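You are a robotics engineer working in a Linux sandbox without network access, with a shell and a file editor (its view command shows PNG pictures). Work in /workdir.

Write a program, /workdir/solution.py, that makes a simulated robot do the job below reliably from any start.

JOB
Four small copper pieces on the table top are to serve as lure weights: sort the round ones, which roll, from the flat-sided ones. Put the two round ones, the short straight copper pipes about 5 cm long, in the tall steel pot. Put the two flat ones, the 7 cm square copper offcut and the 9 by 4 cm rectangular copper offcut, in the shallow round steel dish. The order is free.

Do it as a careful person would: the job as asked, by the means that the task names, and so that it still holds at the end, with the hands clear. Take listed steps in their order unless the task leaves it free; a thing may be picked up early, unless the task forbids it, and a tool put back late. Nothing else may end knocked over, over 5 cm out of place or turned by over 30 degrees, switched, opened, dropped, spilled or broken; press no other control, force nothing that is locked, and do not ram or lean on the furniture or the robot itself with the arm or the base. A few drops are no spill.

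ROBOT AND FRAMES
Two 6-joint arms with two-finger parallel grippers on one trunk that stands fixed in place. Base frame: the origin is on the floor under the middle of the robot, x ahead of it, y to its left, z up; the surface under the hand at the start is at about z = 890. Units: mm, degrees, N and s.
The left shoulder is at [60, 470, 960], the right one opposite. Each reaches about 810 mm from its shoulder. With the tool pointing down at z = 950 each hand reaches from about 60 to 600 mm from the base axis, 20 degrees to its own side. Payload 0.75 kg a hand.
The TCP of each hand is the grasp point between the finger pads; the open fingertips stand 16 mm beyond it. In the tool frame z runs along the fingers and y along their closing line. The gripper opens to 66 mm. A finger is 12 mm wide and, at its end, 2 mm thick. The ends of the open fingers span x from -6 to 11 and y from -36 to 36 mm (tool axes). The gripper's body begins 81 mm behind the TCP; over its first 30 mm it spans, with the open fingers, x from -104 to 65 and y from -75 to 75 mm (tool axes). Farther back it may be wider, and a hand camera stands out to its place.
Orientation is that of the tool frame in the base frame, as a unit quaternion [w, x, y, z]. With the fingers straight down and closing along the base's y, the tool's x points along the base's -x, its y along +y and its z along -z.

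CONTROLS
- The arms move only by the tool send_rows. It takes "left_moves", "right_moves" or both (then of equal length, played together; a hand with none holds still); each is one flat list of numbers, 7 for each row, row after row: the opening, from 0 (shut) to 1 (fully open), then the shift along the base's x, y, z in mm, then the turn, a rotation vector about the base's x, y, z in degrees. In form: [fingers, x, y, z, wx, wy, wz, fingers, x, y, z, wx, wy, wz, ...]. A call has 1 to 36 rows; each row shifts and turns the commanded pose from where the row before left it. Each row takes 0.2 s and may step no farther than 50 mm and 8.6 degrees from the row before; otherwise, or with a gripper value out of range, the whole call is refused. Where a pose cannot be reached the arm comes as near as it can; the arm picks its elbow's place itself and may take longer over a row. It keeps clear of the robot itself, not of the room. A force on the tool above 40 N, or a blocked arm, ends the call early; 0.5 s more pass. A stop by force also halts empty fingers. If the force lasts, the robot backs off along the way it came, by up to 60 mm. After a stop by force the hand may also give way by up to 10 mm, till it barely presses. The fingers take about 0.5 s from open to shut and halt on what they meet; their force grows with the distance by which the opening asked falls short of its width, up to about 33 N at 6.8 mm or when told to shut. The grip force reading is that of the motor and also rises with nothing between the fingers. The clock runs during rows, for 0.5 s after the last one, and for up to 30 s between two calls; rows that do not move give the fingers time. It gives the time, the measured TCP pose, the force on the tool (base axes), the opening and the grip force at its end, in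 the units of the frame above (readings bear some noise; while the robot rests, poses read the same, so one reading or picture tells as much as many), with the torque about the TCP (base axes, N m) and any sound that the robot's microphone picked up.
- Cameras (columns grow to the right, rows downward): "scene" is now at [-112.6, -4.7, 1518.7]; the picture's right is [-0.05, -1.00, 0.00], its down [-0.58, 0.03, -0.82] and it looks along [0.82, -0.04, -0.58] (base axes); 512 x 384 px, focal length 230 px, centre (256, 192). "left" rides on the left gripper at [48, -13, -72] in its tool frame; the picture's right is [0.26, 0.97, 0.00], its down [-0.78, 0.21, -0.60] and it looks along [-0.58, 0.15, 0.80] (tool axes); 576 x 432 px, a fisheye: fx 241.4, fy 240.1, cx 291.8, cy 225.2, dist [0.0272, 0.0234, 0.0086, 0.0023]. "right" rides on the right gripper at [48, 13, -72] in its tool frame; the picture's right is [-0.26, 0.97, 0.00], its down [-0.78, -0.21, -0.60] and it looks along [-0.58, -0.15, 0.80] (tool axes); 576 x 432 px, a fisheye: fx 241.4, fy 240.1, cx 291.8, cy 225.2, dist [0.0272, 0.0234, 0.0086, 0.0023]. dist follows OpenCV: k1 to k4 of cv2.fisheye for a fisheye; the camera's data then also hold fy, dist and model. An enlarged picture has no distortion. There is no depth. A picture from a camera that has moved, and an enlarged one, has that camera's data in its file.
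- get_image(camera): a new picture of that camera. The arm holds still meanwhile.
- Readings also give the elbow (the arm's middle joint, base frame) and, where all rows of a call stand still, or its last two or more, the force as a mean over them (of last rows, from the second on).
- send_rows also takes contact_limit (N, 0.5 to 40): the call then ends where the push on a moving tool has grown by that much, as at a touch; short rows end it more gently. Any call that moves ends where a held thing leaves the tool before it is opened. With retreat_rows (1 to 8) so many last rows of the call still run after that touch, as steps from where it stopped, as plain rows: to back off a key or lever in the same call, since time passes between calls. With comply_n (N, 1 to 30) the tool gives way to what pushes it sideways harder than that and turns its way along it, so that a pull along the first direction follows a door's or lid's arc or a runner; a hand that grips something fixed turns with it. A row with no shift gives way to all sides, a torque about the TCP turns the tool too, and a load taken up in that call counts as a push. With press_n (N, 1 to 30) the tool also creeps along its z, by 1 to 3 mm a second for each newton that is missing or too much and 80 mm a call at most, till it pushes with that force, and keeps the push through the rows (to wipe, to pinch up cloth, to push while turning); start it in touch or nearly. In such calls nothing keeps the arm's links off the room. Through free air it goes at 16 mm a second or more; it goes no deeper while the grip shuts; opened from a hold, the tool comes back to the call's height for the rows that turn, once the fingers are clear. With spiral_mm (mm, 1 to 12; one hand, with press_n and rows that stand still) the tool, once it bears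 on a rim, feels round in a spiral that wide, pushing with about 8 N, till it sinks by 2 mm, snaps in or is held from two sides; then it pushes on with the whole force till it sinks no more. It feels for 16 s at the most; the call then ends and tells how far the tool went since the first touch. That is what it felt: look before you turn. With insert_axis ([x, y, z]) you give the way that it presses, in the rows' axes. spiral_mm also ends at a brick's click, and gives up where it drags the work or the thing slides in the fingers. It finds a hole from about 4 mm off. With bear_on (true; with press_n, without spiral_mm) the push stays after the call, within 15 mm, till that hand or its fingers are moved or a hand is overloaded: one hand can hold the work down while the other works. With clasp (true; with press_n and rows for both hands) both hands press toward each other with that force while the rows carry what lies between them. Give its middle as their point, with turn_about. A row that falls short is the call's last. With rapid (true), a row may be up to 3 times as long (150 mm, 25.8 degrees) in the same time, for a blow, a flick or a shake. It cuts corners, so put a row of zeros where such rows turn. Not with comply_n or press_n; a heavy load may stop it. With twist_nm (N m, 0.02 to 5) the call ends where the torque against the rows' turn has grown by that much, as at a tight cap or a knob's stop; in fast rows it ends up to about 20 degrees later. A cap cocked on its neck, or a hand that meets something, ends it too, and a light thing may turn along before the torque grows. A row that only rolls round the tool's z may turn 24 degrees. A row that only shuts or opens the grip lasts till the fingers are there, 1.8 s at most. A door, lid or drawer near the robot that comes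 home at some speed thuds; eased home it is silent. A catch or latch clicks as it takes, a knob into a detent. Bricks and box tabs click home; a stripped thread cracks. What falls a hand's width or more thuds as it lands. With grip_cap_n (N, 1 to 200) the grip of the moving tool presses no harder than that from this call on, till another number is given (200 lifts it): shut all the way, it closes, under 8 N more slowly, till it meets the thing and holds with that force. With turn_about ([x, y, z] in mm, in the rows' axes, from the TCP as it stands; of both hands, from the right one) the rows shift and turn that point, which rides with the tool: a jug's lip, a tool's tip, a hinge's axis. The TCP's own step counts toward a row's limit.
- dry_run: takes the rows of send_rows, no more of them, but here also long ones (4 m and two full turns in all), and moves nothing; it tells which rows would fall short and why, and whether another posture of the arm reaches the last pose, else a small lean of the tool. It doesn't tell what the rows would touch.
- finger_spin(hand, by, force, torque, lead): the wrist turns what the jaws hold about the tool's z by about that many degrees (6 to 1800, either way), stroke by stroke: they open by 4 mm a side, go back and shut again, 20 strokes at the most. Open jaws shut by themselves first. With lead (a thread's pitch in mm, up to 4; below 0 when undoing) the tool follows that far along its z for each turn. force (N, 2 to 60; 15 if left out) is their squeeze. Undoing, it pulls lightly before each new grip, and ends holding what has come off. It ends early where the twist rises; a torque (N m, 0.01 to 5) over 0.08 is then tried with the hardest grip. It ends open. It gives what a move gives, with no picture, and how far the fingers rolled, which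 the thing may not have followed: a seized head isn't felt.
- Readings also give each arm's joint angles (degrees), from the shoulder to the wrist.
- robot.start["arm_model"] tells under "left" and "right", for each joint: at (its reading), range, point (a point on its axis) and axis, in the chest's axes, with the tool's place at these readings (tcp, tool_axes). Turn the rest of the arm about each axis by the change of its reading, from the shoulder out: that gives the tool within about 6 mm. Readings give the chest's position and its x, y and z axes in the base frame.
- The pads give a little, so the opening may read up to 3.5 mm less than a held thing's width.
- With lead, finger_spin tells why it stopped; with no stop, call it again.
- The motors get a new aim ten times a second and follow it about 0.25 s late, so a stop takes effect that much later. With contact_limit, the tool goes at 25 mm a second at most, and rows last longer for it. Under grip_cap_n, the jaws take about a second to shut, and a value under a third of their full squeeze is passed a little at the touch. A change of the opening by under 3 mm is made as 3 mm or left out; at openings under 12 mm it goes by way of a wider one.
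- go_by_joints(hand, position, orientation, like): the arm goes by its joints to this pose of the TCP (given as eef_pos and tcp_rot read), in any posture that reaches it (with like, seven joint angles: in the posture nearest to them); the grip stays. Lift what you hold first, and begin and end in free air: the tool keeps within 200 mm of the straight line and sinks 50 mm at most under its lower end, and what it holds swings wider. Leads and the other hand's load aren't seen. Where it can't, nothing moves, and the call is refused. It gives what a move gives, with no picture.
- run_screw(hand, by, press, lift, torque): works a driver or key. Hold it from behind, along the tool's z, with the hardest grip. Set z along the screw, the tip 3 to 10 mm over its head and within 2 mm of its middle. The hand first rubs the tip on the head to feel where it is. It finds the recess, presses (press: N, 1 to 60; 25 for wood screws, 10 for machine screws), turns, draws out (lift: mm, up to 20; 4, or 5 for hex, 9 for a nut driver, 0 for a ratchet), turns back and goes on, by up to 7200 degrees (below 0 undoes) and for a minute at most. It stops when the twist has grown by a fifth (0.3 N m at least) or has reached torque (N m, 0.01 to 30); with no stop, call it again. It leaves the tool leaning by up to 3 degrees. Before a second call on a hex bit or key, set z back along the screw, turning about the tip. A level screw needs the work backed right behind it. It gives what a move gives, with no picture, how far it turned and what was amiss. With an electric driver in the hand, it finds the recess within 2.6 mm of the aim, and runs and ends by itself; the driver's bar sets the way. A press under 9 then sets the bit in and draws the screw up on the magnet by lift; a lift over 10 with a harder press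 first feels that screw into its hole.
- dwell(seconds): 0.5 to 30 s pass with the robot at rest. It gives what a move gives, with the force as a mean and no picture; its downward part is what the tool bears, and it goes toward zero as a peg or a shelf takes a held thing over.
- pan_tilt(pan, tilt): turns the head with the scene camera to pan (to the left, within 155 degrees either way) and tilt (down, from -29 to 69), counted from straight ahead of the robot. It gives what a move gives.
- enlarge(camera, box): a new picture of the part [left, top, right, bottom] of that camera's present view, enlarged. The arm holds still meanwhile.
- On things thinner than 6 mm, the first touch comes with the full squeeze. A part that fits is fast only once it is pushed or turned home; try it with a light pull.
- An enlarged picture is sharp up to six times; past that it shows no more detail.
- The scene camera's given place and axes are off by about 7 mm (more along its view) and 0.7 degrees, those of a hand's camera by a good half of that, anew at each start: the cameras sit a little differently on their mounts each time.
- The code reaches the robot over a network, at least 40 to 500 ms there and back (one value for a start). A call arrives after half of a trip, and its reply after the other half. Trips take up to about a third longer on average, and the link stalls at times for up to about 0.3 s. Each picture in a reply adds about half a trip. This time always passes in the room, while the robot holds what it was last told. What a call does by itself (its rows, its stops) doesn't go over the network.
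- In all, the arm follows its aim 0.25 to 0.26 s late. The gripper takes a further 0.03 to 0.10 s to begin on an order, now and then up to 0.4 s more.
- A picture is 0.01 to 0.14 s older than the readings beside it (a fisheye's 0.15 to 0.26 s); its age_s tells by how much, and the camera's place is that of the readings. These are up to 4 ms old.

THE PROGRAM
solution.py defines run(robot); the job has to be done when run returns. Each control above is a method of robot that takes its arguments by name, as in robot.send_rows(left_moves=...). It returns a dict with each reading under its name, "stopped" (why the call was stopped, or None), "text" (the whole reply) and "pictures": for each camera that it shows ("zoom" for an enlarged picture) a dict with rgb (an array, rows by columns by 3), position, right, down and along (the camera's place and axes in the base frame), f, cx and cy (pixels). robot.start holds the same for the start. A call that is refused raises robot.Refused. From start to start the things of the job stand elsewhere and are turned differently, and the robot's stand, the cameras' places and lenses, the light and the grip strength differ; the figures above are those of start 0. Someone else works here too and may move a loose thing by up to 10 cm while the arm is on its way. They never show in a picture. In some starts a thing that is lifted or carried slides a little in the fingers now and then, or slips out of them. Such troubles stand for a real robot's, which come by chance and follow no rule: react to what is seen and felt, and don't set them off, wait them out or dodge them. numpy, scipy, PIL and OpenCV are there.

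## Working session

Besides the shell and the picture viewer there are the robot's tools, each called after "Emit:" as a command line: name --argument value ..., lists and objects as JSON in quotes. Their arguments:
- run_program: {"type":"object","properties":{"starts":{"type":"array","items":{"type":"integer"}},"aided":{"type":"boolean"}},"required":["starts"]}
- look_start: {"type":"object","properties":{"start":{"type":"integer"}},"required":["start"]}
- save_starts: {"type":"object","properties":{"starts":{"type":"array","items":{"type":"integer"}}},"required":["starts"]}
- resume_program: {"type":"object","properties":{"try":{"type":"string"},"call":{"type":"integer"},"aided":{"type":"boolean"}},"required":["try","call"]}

Start 0 reads:
time_s: 0.0
left_eef_pos: [253.3, 141.5, 1192.3]
left_tcp_rot: [-0.003, 0.001, 1.0, 0.004]
left_contact_force: [0.8, -1.1, 1.6]
left_wrist_torque: [-0.02, -0.01, 0.01]
left_gripper_width: 65.9
left_grasp_force: 0.0
left_joint angles: [59.5, 13.0, 0.0, 46.3, 0.1, 121.3, 59.4]
left_elbow: [124.1, 362.1, 1239.2]
right_eef_pos: [262.9, -122.9, 1191.6]
right_tcp_rot: [-0.003, -0.001, 1.0, -0.005]
right_contact_force: [-1.3, -0.7, -2.0]
right_wrist_torque: [0.08, -0.04, -0.03]
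right_gripper_width: 65.9
right_grasp_force: 0.2
right_joint angles: [59.7, 19.5, 0.0, 36.3, 0.0, 124.9, 59.6]
right_elbow: [139.1, -334.9, 1223.1]
chest position: [0.1, 0.1, 959.9]
chest axes: [[1.0, 0.0, 0.0], [0.0, 1.0, 0.0], [0.0, 0.0, 1.0]]
head pan, tilt: [-2.8, 35.3]
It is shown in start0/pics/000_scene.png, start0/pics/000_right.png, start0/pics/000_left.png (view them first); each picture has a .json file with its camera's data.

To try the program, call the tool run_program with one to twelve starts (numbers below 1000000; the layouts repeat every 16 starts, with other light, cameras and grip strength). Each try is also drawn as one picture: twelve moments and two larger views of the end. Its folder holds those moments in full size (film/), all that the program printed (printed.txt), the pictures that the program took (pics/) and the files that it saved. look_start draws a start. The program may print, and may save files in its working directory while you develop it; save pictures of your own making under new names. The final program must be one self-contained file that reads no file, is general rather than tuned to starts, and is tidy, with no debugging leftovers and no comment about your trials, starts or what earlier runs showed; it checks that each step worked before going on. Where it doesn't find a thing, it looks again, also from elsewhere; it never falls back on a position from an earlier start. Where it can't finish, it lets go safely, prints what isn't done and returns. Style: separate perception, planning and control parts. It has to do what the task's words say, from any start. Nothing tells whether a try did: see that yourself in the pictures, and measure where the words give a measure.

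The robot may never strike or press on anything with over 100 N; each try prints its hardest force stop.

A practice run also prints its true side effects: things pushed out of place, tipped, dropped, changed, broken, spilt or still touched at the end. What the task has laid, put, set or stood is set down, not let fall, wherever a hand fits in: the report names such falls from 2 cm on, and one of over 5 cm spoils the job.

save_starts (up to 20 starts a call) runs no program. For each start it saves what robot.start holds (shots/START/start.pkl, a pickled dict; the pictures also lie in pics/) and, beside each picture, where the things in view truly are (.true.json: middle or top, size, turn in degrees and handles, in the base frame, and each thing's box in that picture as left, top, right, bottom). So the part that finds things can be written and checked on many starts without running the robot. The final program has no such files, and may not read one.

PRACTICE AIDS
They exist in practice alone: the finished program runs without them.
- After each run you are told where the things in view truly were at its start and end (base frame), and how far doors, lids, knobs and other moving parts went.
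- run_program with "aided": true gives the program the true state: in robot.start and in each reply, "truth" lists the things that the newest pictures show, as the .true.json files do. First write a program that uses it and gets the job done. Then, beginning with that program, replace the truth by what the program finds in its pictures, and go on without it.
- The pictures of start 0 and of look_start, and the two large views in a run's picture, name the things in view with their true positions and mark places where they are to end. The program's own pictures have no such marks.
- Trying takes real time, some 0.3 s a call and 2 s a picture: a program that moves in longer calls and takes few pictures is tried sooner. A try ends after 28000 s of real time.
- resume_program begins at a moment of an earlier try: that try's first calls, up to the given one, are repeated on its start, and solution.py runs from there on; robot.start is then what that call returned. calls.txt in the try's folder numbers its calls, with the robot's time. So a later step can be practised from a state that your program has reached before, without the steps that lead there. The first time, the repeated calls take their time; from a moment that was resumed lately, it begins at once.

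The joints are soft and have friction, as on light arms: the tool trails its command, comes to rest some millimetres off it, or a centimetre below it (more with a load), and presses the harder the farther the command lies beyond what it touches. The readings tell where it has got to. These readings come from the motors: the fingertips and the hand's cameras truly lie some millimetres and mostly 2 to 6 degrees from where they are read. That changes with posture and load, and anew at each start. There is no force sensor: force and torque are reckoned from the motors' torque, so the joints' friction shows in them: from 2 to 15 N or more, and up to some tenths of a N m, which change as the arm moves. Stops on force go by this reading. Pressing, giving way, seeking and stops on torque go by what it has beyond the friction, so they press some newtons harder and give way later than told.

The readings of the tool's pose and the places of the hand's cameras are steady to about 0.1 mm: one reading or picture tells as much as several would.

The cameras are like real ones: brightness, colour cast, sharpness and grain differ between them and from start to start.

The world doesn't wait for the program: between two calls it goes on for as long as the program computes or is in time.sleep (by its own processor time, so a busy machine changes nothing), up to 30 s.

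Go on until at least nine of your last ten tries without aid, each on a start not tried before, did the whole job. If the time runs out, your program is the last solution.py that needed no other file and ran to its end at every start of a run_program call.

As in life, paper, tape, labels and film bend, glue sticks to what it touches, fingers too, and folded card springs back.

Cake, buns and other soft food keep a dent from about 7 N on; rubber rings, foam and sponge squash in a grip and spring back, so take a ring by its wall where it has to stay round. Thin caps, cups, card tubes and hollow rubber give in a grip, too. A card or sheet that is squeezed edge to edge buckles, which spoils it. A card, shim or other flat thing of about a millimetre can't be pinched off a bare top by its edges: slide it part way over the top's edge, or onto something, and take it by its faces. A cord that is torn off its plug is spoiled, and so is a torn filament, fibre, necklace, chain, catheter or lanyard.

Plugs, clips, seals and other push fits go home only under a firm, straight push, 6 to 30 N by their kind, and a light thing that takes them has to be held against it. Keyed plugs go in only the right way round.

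```bash
cd /workdir; ls -laR . | head -50; cat start0/pics/*.json; nproc; free -g; python3 -V; pip list 2>/dev/null
```

```text
.:
total 16
drwxr-xr-x  4 agent agent 4096 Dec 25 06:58 .
drwxr-xr-x 22 root  root  4096 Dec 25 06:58 ..
drwxr-xr-x  2 agent agent 4096 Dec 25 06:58 pics
drwxr-xr-x  3 agent agent 4096 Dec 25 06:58 start0

./pics:
total 8
drwxr-xr-x 2 agent agent 4096 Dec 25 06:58 .
drwxr-xr-x 4 agent agent 4096 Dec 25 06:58 ..

./start0:
total 12
drwxr-xr-x 3 agent agent 4096 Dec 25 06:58 .
drwxr-xr-x 4 agent agent 4096 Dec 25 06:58 ..
drwxr-xr-x 2 agent agent 4096 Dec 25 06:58 pics

./start0/pics:
total 948
drwxr-xr-x 2 agent agent   4096 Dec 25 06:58 .
drwxr-xr-x 3 agent agent   4096 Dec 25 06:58 ..
-rw-r--r-- 1 agent agent    271 Jan  1  1970 000_left.json
-rw-r--r-- 1 agent agent 335964 Jan  1  1970 000_left.png
-rw-r--r-- 1 agent agent    271 Jan  1  1970 000_right.json
-rw-r--r-- 1 agent agent 332342 Jan  1  1970 000_right.png
-rw-r--r-- 1 agent agent    196 Jan  1  1970 000_scene.json
-rw-r--r-- 1 agent agent 272298 Jan  1  1970 000_scene.png
{"position": [204.8, 128.3, 1266.3], "right": [-0.2539, 0.9672, 0.0103], "down": [0.7798, 0.1984, 0.5937], "along": [0.5722, 0.1588, -0.8046], "f": 241.4, "cx": 291.8, "cy": 225.2, "fy": 240.1, "dist": [0.0272, 0.0234, 0.0086, 0.0023], "model": "fisheye", "age_s": 0.235}{"position": [215.5, -109.2, 1264.7], "right": [0.2544, 0.967, -0.0122], "down": [0.78, -0.1978, 0.5937], "along": [0.5717, -0.1606, -0.8046], "f": 241.4, "cx": 291.8, "cy": 225.2, "fy": 240.1, "dist": [0.0272, 0.0234, 0.0086, 0.0023], "model": "fisheye", "age_s": 0.195}{"position": [-112.6, -4.7, 1518.7], "right": [-0.0493, -0.9988, 0.0], "down": [-0.577, 0.0285, -0.8162], "along": [0.8152, -0.0402, -0.5777], "f": 229.8, "cx": 256.0, "cy": 192.0, "age_s":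 0.051}2
               total        used        free      shared  buff/cache   available
Mem:               3           0           3           0           0           3
Swap:              0           0           0
Python 3.13.15
```

View /workdir/start0/pics/000_scene.png

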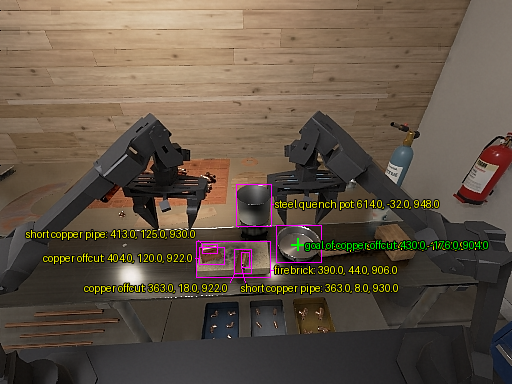

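View /workdir/start0/pics/000_right.png

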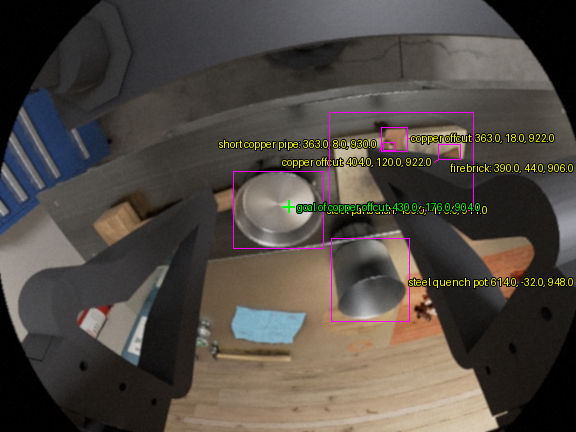

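View /workdir/start0/pics/000_left.png

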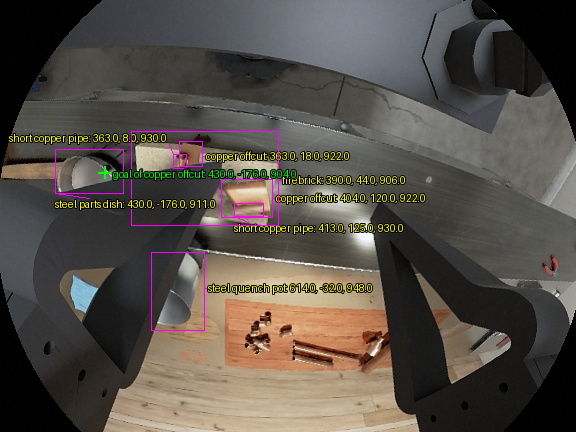

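Emit:
save_starts --starts '[0,1,2,3,4,5,6,7,8,9,10,11,12,13,14,15]'

```text
shots/0: start.pkl, pics/000_scene.true.json, pics/000_right.true.json, pics/000_left.true.json
shots/1: start.pkl, pics/000_scene.true.json, pics/000_right.true.json, pics/000_left.true.json
shots/2: start.pkl, pics/000_scene.true.json, pics/000_right.true.json, pics/000_left.true.json
shots/3: start.pkl, pics/000_scene.true.json, pics/000_right.true.json, pics/000_left.true.json
shots/4: start.pkl, pics/000_scene.true.json, pics/000_right.true.json, pics/000_left.true.json
shots/5: start.pkl, pics/000_scene.true.json, pics/000_right.true.json, pics/000_left.true.json
shots/6: start.pkl, pics/000_scene.true.json, pics/000_right.true.json, pics/000_left.true.json
shots/7: start.pkl, pics/000_scene.true.json, pics/000_right.true.json, pics/000_left.true.json
shots/8: start.pkl, pics/000_scene.true.json, pics/000_right.true.json, pics/000_left.true.json
shots/9: start.pkl, pics/000_scene.true.json, pics/000_right.true.json, pics/000_left.true.json
shots/10: start.pkl, pics/000_scene.true.json, pics/000_right.true.json, pics/000_left.true.json
shots/11: start.pkl, pics/000_scene.true.json, pics/000_right.true.json, pics/000_left.true.json
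shots/12: start.pkl, pics/000_scene.true.json, pics/000_right.true.json, pics/000_left.true.json
shots/13: start.pkl, pics/000_scene.true.json, pics/000_right.true.json, pics/000_left.true.json
shots/14: start.pkl, pics/000_scene.true.json, pics/000_right.true.json, pics/000_left.true.json
shots/15: start.pkl, pics/000_scene.true.json, pics/000_right.true.json, pics/000_left.true.json
```

```bash
cd /workdir; python3 -c "
import numpy, scipy, PIL, cv2
print(numpy.__version__, scipy.__version__, PIL.__version__, cv2.__version__)"; python3 -c "import matplotlib" ; python3 -c "import sklearn"; python3 -c "import torch"; ls -R shots | head -40; ls pics | head -20
```

```text
2.3.5 1.16.1 12.3.0 4.12.0
shots:
0
1
10
11
12
13
14
15
2
3
4
5
6
7
8
9

shots/0:
pics
start.pkl

shots/0/pics:
000_left.json
000_left.png
000_left.true.json
000_right.json
000_right.png
000_right.true.json
000_scene.json
000_scene.png
000_scene.true.json

shots/1:
pics
start.pkl

shots/1/pics:
000_left.json
000_left.pngTraceback (most recent call last):
  File "<string>", line 1, in <module>
    import matplotlib
ModuleNotFoundError: No module named 'matplotlib'
Traceback (most recent call last):
  File "<string>", line 1, in <module>
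    import sklearn
ModuleNotFoundError: No module named 'sklearn'
Traceback (most recent call last):
  File "<string>", line 1, in <module>
    import torch
ModuleNotFoundError: No module named 'torch'
```

```bash
cd /workdir; cat shots/0/pics/*.true.json; echo; python3 -c "
import pickle
s=pickle.load(open('shots/0/start.pkl','rb'))
for k,v in s.items():
    if k=='pictures':
        for c,p in v.items(): print(c,{a:(b if a!='rgb' else b.shape) for a,b in p.items()})
    else: print(k,repr(v))
"
```

```text
{"time_s": 0.0, "things": [{"name": "short copper pipe", "centre": [413.0, 125.0, 930.0], "size": [15.0, 15.0, 45.0], "yaw": -162.0, "tilt": 90, "foot_top_z": [923.0, 938.0], "box": [234, 203, 263, 216]}, {"name": "steel quench pot", "centre": [614.0, -32.0, 948.0], "size": [138.0, 135.0, 115.0], "yaw": -146.0, "tilt": 0, "foot_top_z": [890.0, 1005.0], "box": [151, 252, 204, 330]}, {"name": "short copper pipe", "centre": [363.0, 8.0, 930.0], "size": [15.0, 15.0, 46.0], "yaw": 77.0, "tilt": 90, "foot_top_z": [923.0, 938.0], "box": [173, 154, 186, 168]}, {"name": "copper offcut", "centre": [363.0, 18.0, 922.0], "size": [90.0, 40.0, 1.0], "yaw": 167.0, "tilt": 0, "foot_top_z": [922.0, 923.0], "box": [179, 141, 202, 166]}, {"name": "dish", "top": [430.0, -176.0, 904.0], "size": [94.0, 94.0], "yaw": -90.0}, {"name": "copper offcut", "centre": [404.0, 120.0, 922.0], "size": [70.0, 70.0, 1.0], "yaw": -162.0, "tilt": 0, "foot_top_z": [922.0, 923.0], "box": [221, 179, 272, 217]}, {"name": "firebrick", "centre": [390.0, 44.0, 906.0], "size": [229.0, 114.0, 32.0], "yaw": -90.0, "tilt": 0, "foot_top_z": [890.0, 922.0], "box": [131, 131, 278, 225]}, {"name": "steel parts dish", "centre": [430.0, -176.0, 911.0], "size": [150.0, 146.0, 42.0], "yaw": -90.0, "tilt": 0, "foot_top_z":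 [890.0, 932.0], "box": [55, 149, 123, 193]}]}{"time_s": 0.0, "things": [{"name": "short copper pipe", "centre": [413.0, 125.0, 930.0], "size": [15.0, 15.0, 45.0], "yaw": -162.0, "tilt": 90, "foot_top_z": [923.0, 938.0]}, {"name": "steel quench pot", "centre": [614.0, -32.0, 948.0], "size": [138.0, 135.0, 115.0], "yaw": -146.0, "tilt": 0, "foot_top_z": [890.0, 1005.0], "box": [331, 238, 409, 321]}, {"name": "short copper pipe", "centre": [363.0, 8.0, 930.0], "size": [15.0, 15.0, 46.0], "yaw": 77.0, "tilt": 90, "foot_top_z": [923.0, 938.0], "box": [383, 142, 395, 150]}, {"name": "copper offcut", "centre": [363.0, 18.0, 922.0], "size": [90.0, 40.0, 1.0], "yaw": 167.0, "tilt": 0, "foot_top_z": [922.0, 923.0], "box": [381, 127, 407, 151]}, {"name": "dish", "top": [430.0, -176.0, 904.0], "size": [94.0, 94.0], "yaw": -90.0}, {"name": "copper offcut", "centre": [404.0, 120.0, 922.0], "size": [70.0, 70.0, 1.0], "yaw": -162.0, "tilt": 0, "foot_top_z": [922.0, 923.0], "box": [438, 144, 460, 159]}, {"name": "firebrick", "centre": [390.0, 44.0, 906.0], "size": [229.0, 114.0, 32.0], "yaw": -90.0, "tilt": 0, "foot_top_z": [890.0, 922.0], "box": [329, 112, 473, 210]}, {"name": "steel parts dish", "centre": [430.0, -176.0, 911.0], "size": [150.0, 146.0, 42.0], "yaw": -90.0, "tilt": 0, "foot_top_z": [890.0, 932.0], "box": [233, 171, 323, 248]}]}{"time_s": 0.0, "things": [{"name": "short copper pipe", "centre": [413.0, 125.0, 930.0], "size": [15.0, 15.0, 45.0], "yaw": -162.0, "tilt": 90, "foot_top_z": [923.0, 938.0], "box": [202, 244, 217, 253]}, {"name": "steel quench pot", "centre": [614.0, -32.0, 948.0], "size": [138.0, 135.0, 115.0], "yaw": -146.0, "tilt": 0, "foot_top_z": [890.0, 1005.0], "box": [236, 184, 271, 226]}, {"name": "short copper pipe", "centre": [363.0, 8.0, 930.0], "size":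 [15.0, 15.0, 46.0], "yaw": 77.0, "tilt": 90, "foot_top_z": [923.0, 938.0], "box": [241, 252, 249, 267]}, {"name": "copper offcut", "centre": [363.0, 18.0, 922.0], "size": [90.0, 40.0, 1.0], "yaw": 167.0, "tilt": 0, "foot_top_z": [922.0, 923.0], "box": [234, 249, 251, 273]}, {"name": "dish", "top": [430.0, -176.0, 904.0], "size": [94.0, 94.0], "yaw": -90.0}, {"name": "copper offcut", "centre": [404.0, 120.0, 922.0], "size": [70.0, 70.0, 1.0], "yaw": -162.0, "tilt": 0, "foot_top_z": [922.0, 923.0], "box": [199, 247, 224, 264]}, {"name": "firebrick", "centre": [390.0, 44.0, 906.0], "size": [229.0, 114.0, 32.0], "yaw": -90.0, "tilt": 0, "foot_top_z": [890.0, 922.0], "box": [196, 241, 270, 277]}, {"name": "steel parts dish", "centre": [430.0, -176.0, 911.0], "size": [150.0, 146.0, 42.0], "yaw": -90.0, "tilt": 0, "foot_top_z": [890.0, 932.0], "box": [276, 225, 321, 262]}]}
stopped None
text 'time_s: 0.0\nleft_eef_pos: [253.3, 141.5, 1192.3]\nleft_tcp_rot: [-0.003, 0.001, 1.0, 0.004]\nleft_contact_force: [0.8, -1.1, 1.6]\nleft_wrist_torque: [-0.02, -0.01, 0.01]\nleft_gripper_width: 65.9\nleft_grasp_force: 0.0\nleft_joint angles: [59.5, 13.0, 0.0, 46.3, 0.1, 121.3, 59.4]\nleft_elbow: [124.1, 362.1, 1239.2]\nright_eef_pos: [262.9, -122.9, 1191.6]\nright_tcp_rot: [-0.003, -0.001, 1.0, -0.005]\nright_contact_force: [-1.3, -0.7, -2.0]\nright_wrist_torque: [0.08, -0.04, -0.03]\nright_gripper_width: 65.9\nright_grasp_force: 0.2\nright_joint angles: [59.7, 19.5, 0.0, 36.3, 0.0, 124.9, 59.6]\nright_elbow: [139.1, -334.9, 1223.1]\nchest position: [0.1, 0.1, 959.9]\nchest axes: [[1.0, 0.0, 0.0], [0.0, 1.0, 0.0], [0.0, 0.0, 1.0]]\nhead pan, tilt: [-2.8, 35.3]'
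time_s 0.0
left_eef_pos [253.3, 141.5, 1192.3]
left_tcp_rot [-0.003, 0.001, 1.0, 0.004]
left_contact_force [0.8, -1.1, 1.6]
left_wrist_torque [-0.02, -0.01, 0.01]
left_gripper_width 65.9
left_grasp_force 0.0
left_joint angles [59.5, 13.0, 0.0, 46.3, 0.1, 121.3, 59.4]
left_elbow [124.1, 362.1, 1239.2]
right_eef_pos [262.9, -122.9, 1191.6]
right_tcp_rot [-0.003, -0.001, 1.0, -0.005]
right_contact_force [-1.3, -0.7, -2.0]
right_wrist_torque [0.08, -0.04, -0.03]
right_gripper_width 65.9
right_grasp_force 0.2
right_joint angles [59.7, 19.5, 0.0, 36.3, 0.0, 124.9, 59.6]
right_elbow [139.1, -334.9, 1223.1]
chest position [0.1, 0.1, 959.9]
chest axes [[1.0, 0.0, 0.0], [0.0, 1.0, 0.0], [0.0, 0.0, 1.0]]
head pan, tilt [-2.8, 35.3]
scene {'position': array([-112.6,   -4.7, 1518.7]), 'right': array([-0.0493, -0.9988,  0.    ]), 'down': array([-0.577 ,  0.0285, -0.8162]), 'along': array([ 0.8152, -0.0402, -0.5777]), 'f': 229.8, 'cx': 256.0, 'cy': 192.0, 'age_s': 0.051, 'rgb': (384, 512, 3)}
right {'position': array([ 215.5, -109.2, 1264.7]), 'right': array([ 0.2544,  0.967 , -0.0122]), 'down': array([ 0.78  , -0.1978,  0.5937]), 'along': array([ 0.5717, -0.1606, -0.8046]), 'f': 241.4, 'cx': 291.8, 'cy': 225.2, 'fy': 240.1, 'dist': array([0.0272, 0.0234, 0.0086, 0.0023]), 'model': 'fisheye', 'age_s': 0.195, 'rgb': (432, 576, 3)}
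left {'position': array([ 204.8,  128.3, 1266.3]), 'right': array([-0.2539,  0.9672,  0.0103]), 'down': array([0.7798, 0.1984, 0.5937]), 'along': array([ 0.5722,  0.1588, -0.8046]), 'f': 241.4, 'cx': 291.8, 'cy': 225.2, 'fy': 240.1, 'dist': array([0.0272, 0.0234, 0.0086, 0.0023]), 'model': 'fisheye', 'age_s': 0.235, 'rgb': (432, 576, 3)}
arm_model {'left': {'at': [59.51, 12.99, 0.0, 46.32, 0.07, 121.33, 59.4], 'range': [[-175.0, 175.0], [-104.0, 70.0], [0.0, 0.0], [2.0, 178.0], [-175.0, 175.0], [-105.0, 126.0], [-175.0, 175.0]], 'point': [[60.0, 470.0, -48.0], [60.0, 470.0, 0.0], [60.0, 470.0, 0.0], [123.7, 361.9, 278.9], [210.9, 213.6, 381.0], [254.5, 139.5, 432.0], [253.9, 140.5, 327.3]], 'axis': [[0.0, 0.0, -1.0], [0.8618, 0.5073, 0.0], [0.0, 0.0, 0.0], [0.8618, 0.5073, 0.0], [-0.4363, 0.7411, -0.5103], [0.862, 0.5068, -0.001], [0.0066, -0.0092, 0.9999]], 'slides': [False, False, False, False, False, False, False], 'tcp': [253.3, 141.4, 232.3], 'tool_axes': [[-1.0, 0.0018, 0.0058], [0.0019, 1.0, 0.0092], [-0.0058, 0.0092, -0.9999]]}, 'right': {'at': [59.71, 19.5, 0.0, 36.34, 0.02, 124.89, 59.57], 'range': [[-175.0, 175.0], [-104.0, 70.0], [0.0, 0.0], [2.0, 178.0], [-175.0, 175.0], [-105.0, 126.0], [-175.0, 175.0]], 'point': [[60.0, -470.0, -48.1], [60.0, -470.0, 0.0], [60.0, -470.0, 0.0], [138.8, -335.1, 262.9], [222.3, -192.2, 375.2], [264.0, -120.7, 431.4], [263.3, -121.8, 326.7]], 'axis': [[0.0, 0.0, 1.0], [-0.8635, 0.5043, 0.0], [0.0, 0.0, 0.0], [-0.8635, 0.5043, 0.0], [0.4173, 0.7145, 0.5616], [-0.8636, 0.5041, 0.0004], [-0.0067, -0.0107, -0.9999]], 'slides': [False, False, False, False, False, False, False], 'tcp': [262.8, -122.9, 231.7], 'tool_axes': [[-1.0, -0.0019, 0.0059], [-0.0019, 0.9999, -0.0107], [-0.0059, -0.0107, -0.9999]]}}
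```

```bash
cd /workdir; mkdir -p dev; python3 -c "
import cv2, numpy as np
for g in range(4):
    ims=[cv2.imread(f'shots/{i}/pics/000_scene.png') for i in range(g*4,g*4+4)]
    ims=[cv2.resize(im[110:350,90:430],None,fx=2.6,fy=2.6,interpolation=cv2.INTER_CUBIC) for im in ims]
    cv2.imwrite(f'dev/m{g}.png',np.vstack([np.hstack(ims[:2]),np.hstack(ims[2:])]))
"
```

```text
(no output)
```

View /workdir/dev/m0.png

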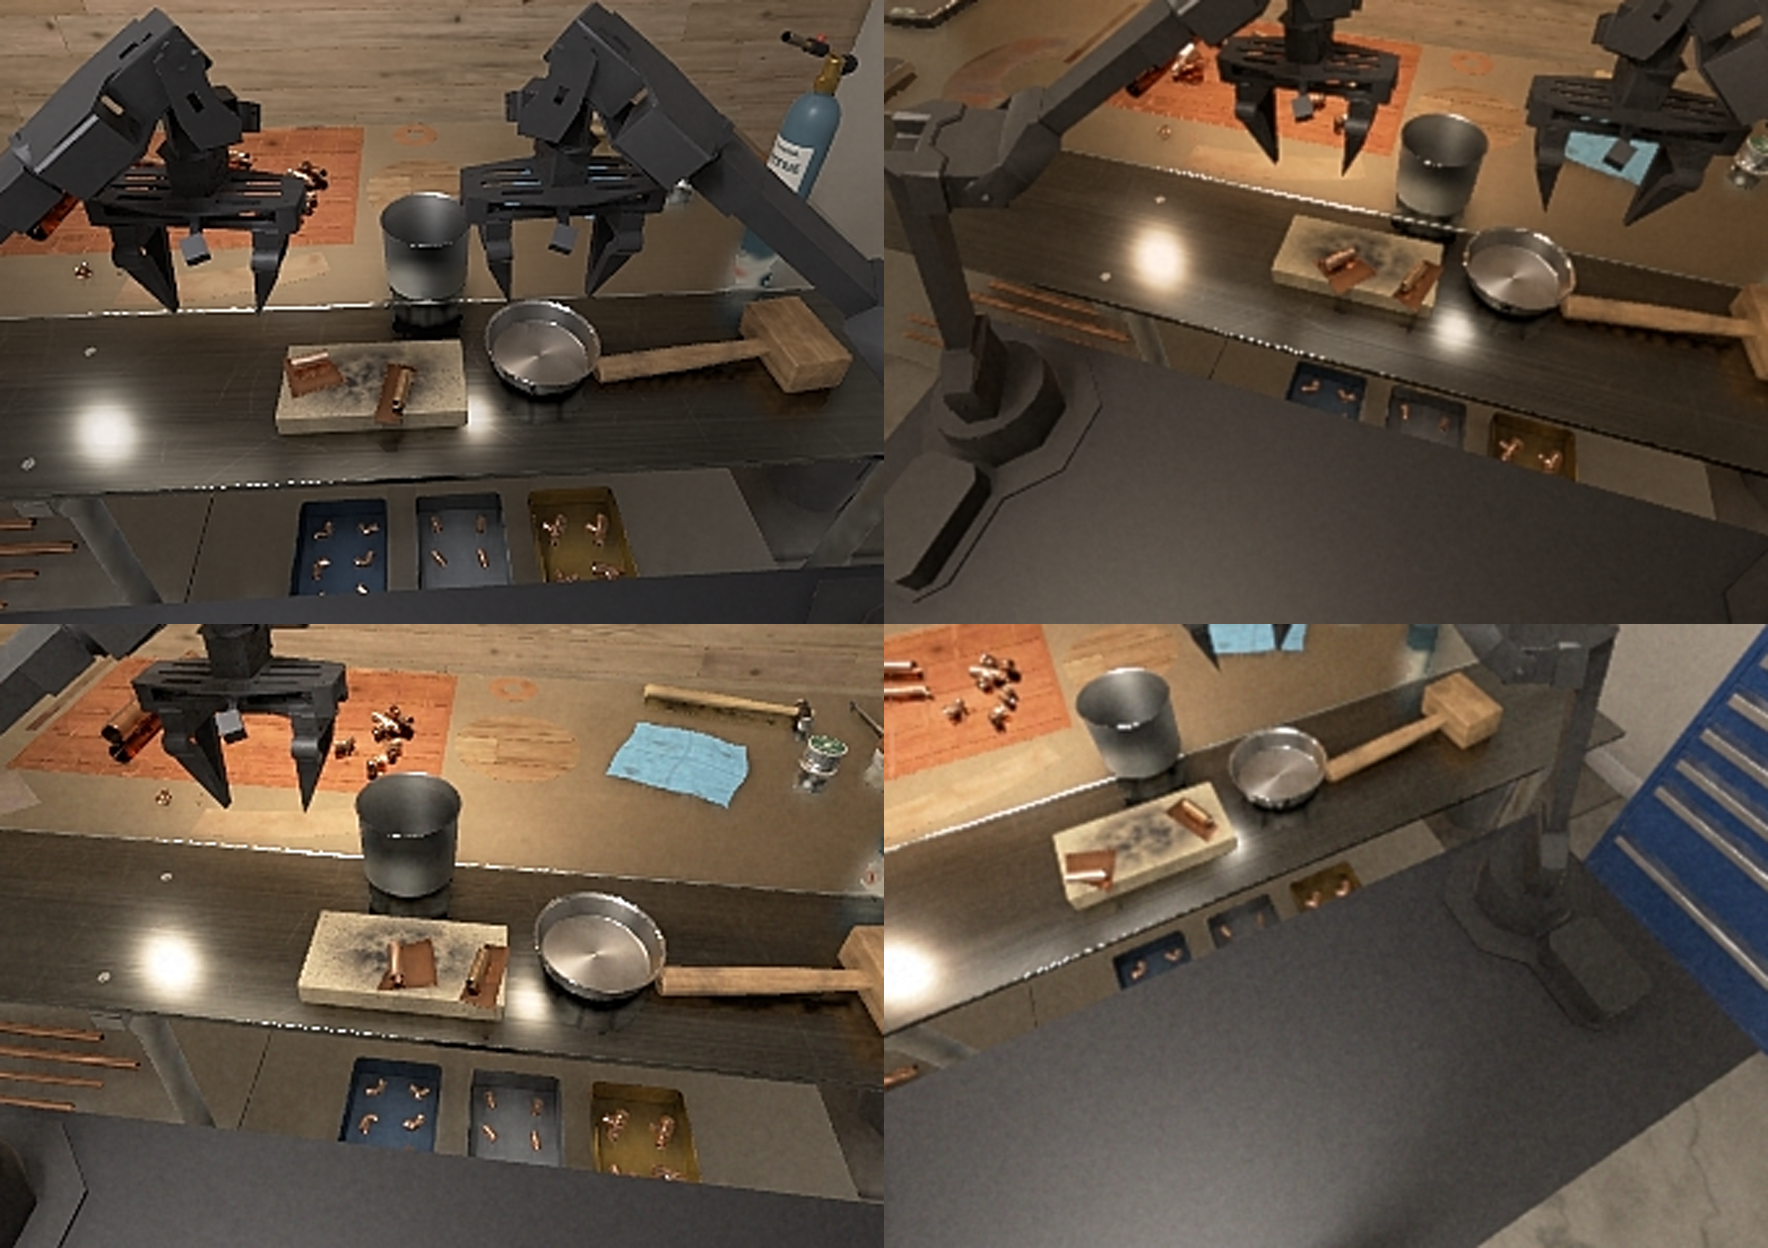

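View /workdir/dev/m1.png

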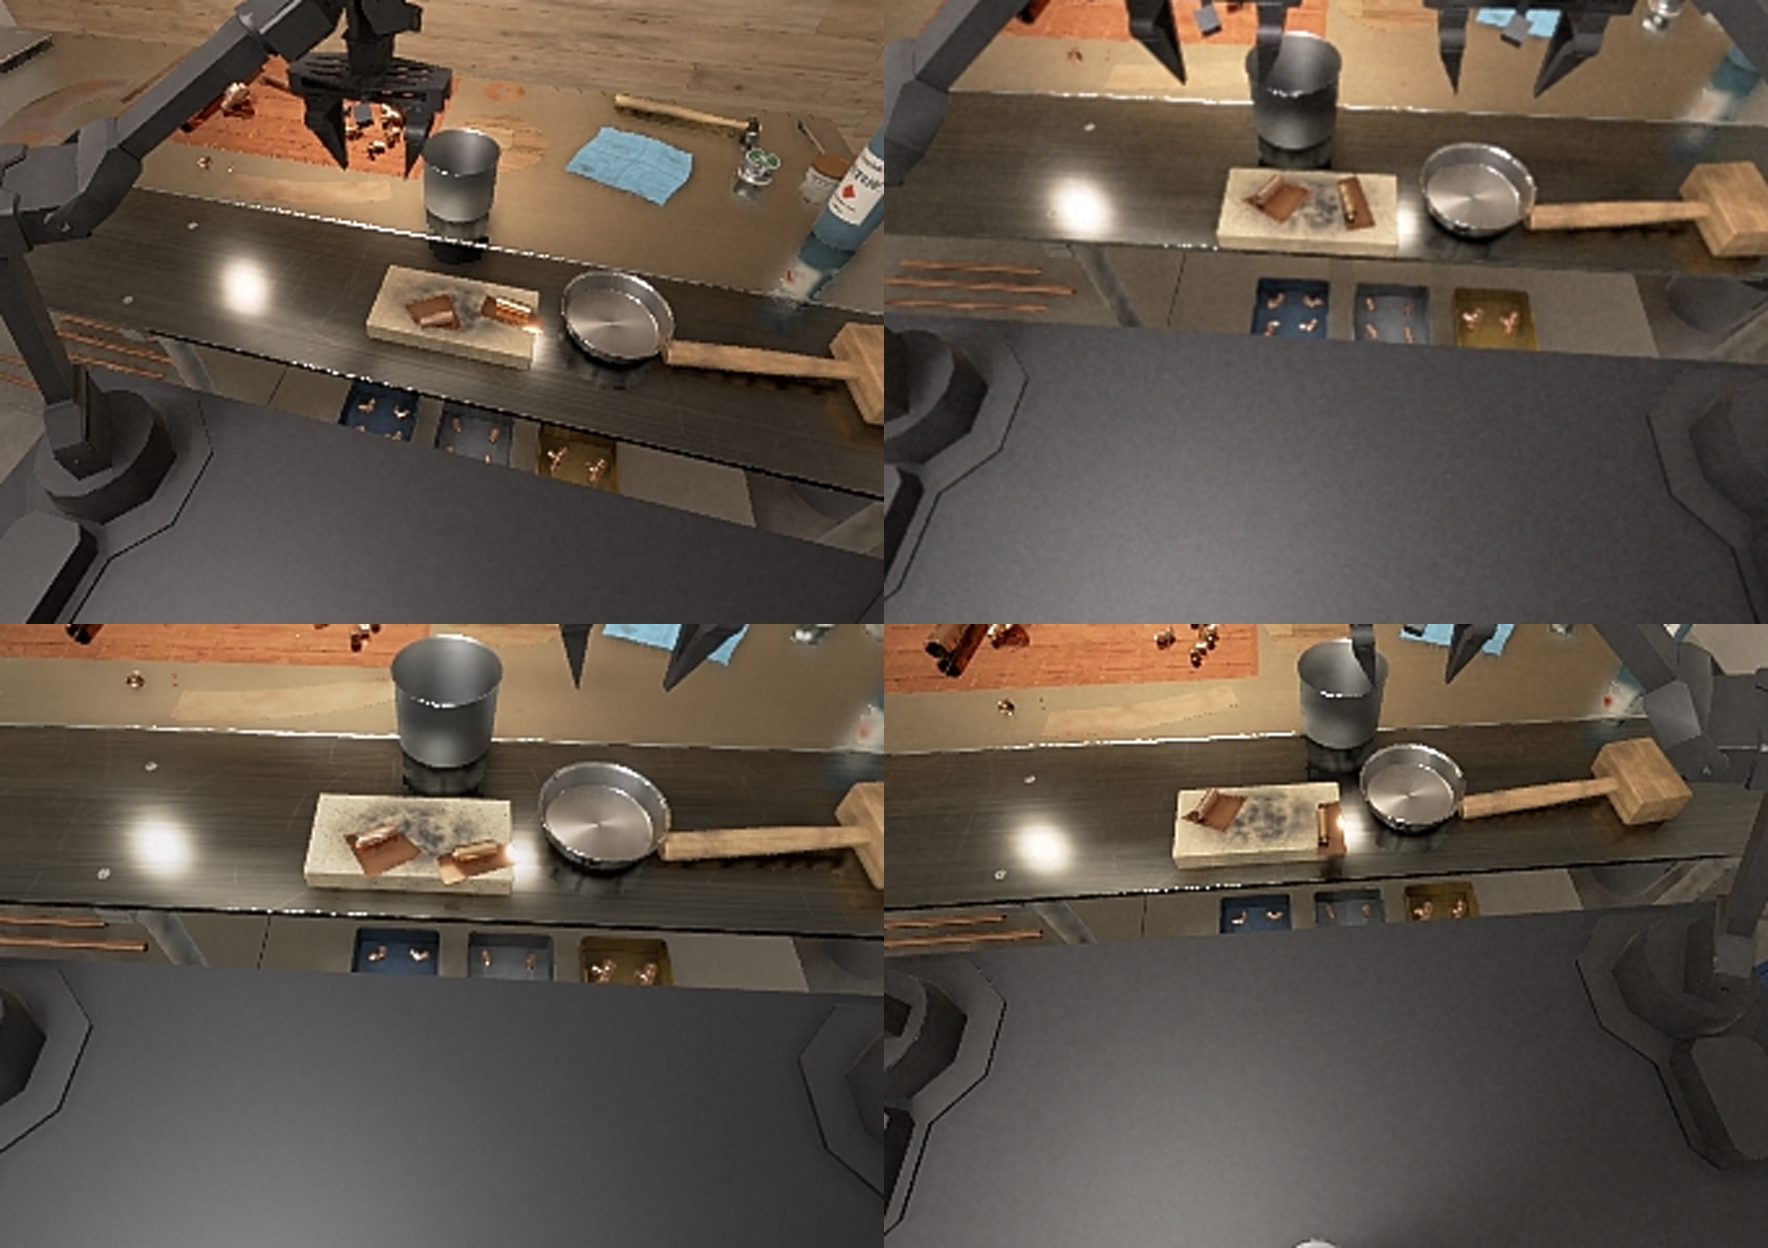

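```bash
cd /workdir; python3 -c "
import json,pickle
for i in range(16):
    T={}
    for c in ['scene','left','right']:
        for t in json.load(open(f'shots/{i}/pics/000_{c}.true.json'))['things']:
            T[(t['name'],str(t.get('centre',t.get('top'))))]=t
    s=pickle.load(open(f'shots/{i}/start.pkl','rb'))
    print('---',i,s['left_eef_pos'],s['right_eef_pos'],s['chest position'],s['head pan, tilt'],s['scene']['f'],s['left']['f'])
    for k in sorted(T):
        t=T[k]
        if k[0]!='dish':print('  ',k[0][:18].ljust(18),k[1],t['size'],t['yaw'],t.get('tilt'),t.get('foot_top_z'))
"
```

```text
Traceback (most recent call last):
  File "<string>", line 9, in <module>
    print('---',i,s['left_eef_pos'],s['right_eef_pos'],s['chest position'],s['head pan, tilt'],s['scene']['f'],s['left']['f'])
                                                                                               ~^^^^^^^^^
KeyError: 'scene'
```

```bash
cd /workdir; python3 -c "
import json,pickle
for i in range(16):
    T={}
    for c in ['scene','left','right']:
        for t in json.load(open(f'shots/{i}/pics/000_{c}.true.json'))['things']:
            T[(t['name'],str(t.get('centre',t.get('top'))))]=t
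    s=pickle.load(open(f'shots/{i}/start.pkl','rb'))
    P=s['pictures']
    print('---',i,s['left_eef_pos'],s['right_eef_pos'],s['chest position'],s['head pan, tilt'],P['scene']['position'],P['scene']['f'],P['left']['f'])
    for k in sorted(T):
        t=T[k]
        if k[0]!='dish':print('  ',k[0][:18].ljust(18),k[1],t['size'],t['yaw'],t.get('tilt'),t.get('foot_top_z'))
"
```

```text
--- 0 [253.3, 141.5, 1192.3] [262.9, -122.9, 1191.6] [0.1, 0.1, 959.9] [-2.8, 35.3] [-112.6   -4.7 1518.7] 229.8 241.4
   copper offcut      [363.0, 18.0, 922.0] [90.0, 40.0, 1.0] 167.0 0 [922.0, 923.0]
   copper offcut      [404.0, 120.0, 922.0] [70.0, 70.0, 1.0] -162.0 0 [922.0, 923.0]
   firebrick          [390.0, 44.0, 906.0] [229.0, 114.0, 32.0] -90.0 0 [890.0, 922.0]
   short copper pipe  [363.0, 8.0, 930.0] [15.0, 15.0, 46.0] 77.0 90 [923.0, 938.0]
   short copper pipe  [413.0, 125.0, 930.0] [15.0, 15.0, 45.0] -162.0 90 [923.0, 938.0]
   steel parts dish   [430.0, -176.0, 911.0] [150.0, 146.0, 42.0] -90.0 0 [890.0, 932.0]
   steel quench pot   [614.0, -32.0, 948.0] [138.0, 135.0, 115.0] -146.0 0 [890.0, 1005.0]
--- 1 [258.3, 132.7, 1192.4] [265.1, -117.9, 1190.8] [0.0, -0.0, 960.1] [16.2, 44.9] [-123.2   24.3 1503.5] 207.1 241.4
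   copper offcut      [351.0, 105.0, 922.0] [70.0, 70.0, 1.0] -132.0 0 [922.0, 923.0]
   copper offcut      [352.0, -1.0, 922.0] [90.0, 40.0, 1.0] -21.0 0 [922.0, 923.0]
   firebrick          [375.0, 90.0, 906.0] [229.0, 114.0, 32.0] -90.0 0 [890.0, 922.0]
   short copper pipe  [354.0, 9.0, 930.0] [15.0, 15.0, 46.0] -111.0 90 [923.0, 938.0]
   short copper pipe  [356.0, 114.0, 930.0] [15.0, 15.0, 45.0] -132.0 90 [923.0, 938.0]
   steel parts dish   [415.0, -130.0, 911.0] [150.0, 146.0, 42.0] -90.0 0 [890.0, 932.0]
   steel quench pot   [581.0, 5.0, 948.0] [138.0, 135.0, 115.0] -93.0 0 [890.0, 1005.0]
   wooden mallet      [395.0, -350.0, 920.0] [307.0, 115.0, 61.0] -86.0 0 [890.0, 951.0]
--- 2 [298.2, 191.6, 1192.3] [300.3, -470.3, 1158.8] [0.1, 0.0, 959.9] [6.3, 40.6] [-116.8   10.  1510.1] 243.6 241.4
   copper offcut      [341.0, -3.0, 922.0] [90.0, 40.0, 1.0] -13.0 0 [922.0, 923.0]
   copper offcut      [344.0, 91.0, 922.0] [70.0, 70.0, 1.0] -78.0 0 [922.0, 923.0]
   firebrick          [358.0, 90.0, 906.0] [229.0, 114.0, 32.0] -90.0 0 [890.0, 922.0]
   short copper pipe  [340.0, 100.0, 930.0] [15.0, 15.0, 45.0] -78.0 90 [923.0, 938.0]
   short copper pipe  [341.0, 7.0, 930.0] [15.0, 15.0, 46.0] -103.0 90 [923.0, 938.0]
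   steel parts dish   [398.0, -130.0, 911.0] [150.0, 146.0, 42.0] -90.0 0 [890.0, 932.0]
   steel quench pot   [539.0, 112.0, 948.0] [138.0, 135.0, 115.0] -14.0 0 [890.0, 1005.0]
   wooden mallet      [378.0, -350.0, 920.0] [307.0, 115.0, 61.0] -86.0 0 [890.0, 951.0]
--- 3 [300.6, 469.6, 1187.5] [305.3, -180.8, 1191.9] [0.1, -0.1, 959.8] [-26.5, 53.6] [-136.9  -34.9 1490.9] 195.3 241.4
   copper offcut      [312.0, 72.0, 922.0] [70.0, 70.0, 1.0] -19.0 0 [922.0, 923.0]
   copper offcut      [335.0, -82.0, 922.0] [90.0, 40.0, 1.0] -156.0 0 [922.0, 923.0]
   firebrick          [340.0, -12.0, 906.0] [229.0, 114.0, 32.0] -90.0 0 [890.0, 922.0]Traceback (most recent call last):
  File "<string>", line 13, in <module>
    if k[0]!='dish':print('  ',k[0][:18].ljust(18),k[1],t['size'],t['yaw'],t.get('tilt'),t.get('foot_top_z'))
                                                        ~^^^^^^^^
KeyError: 'size'
```

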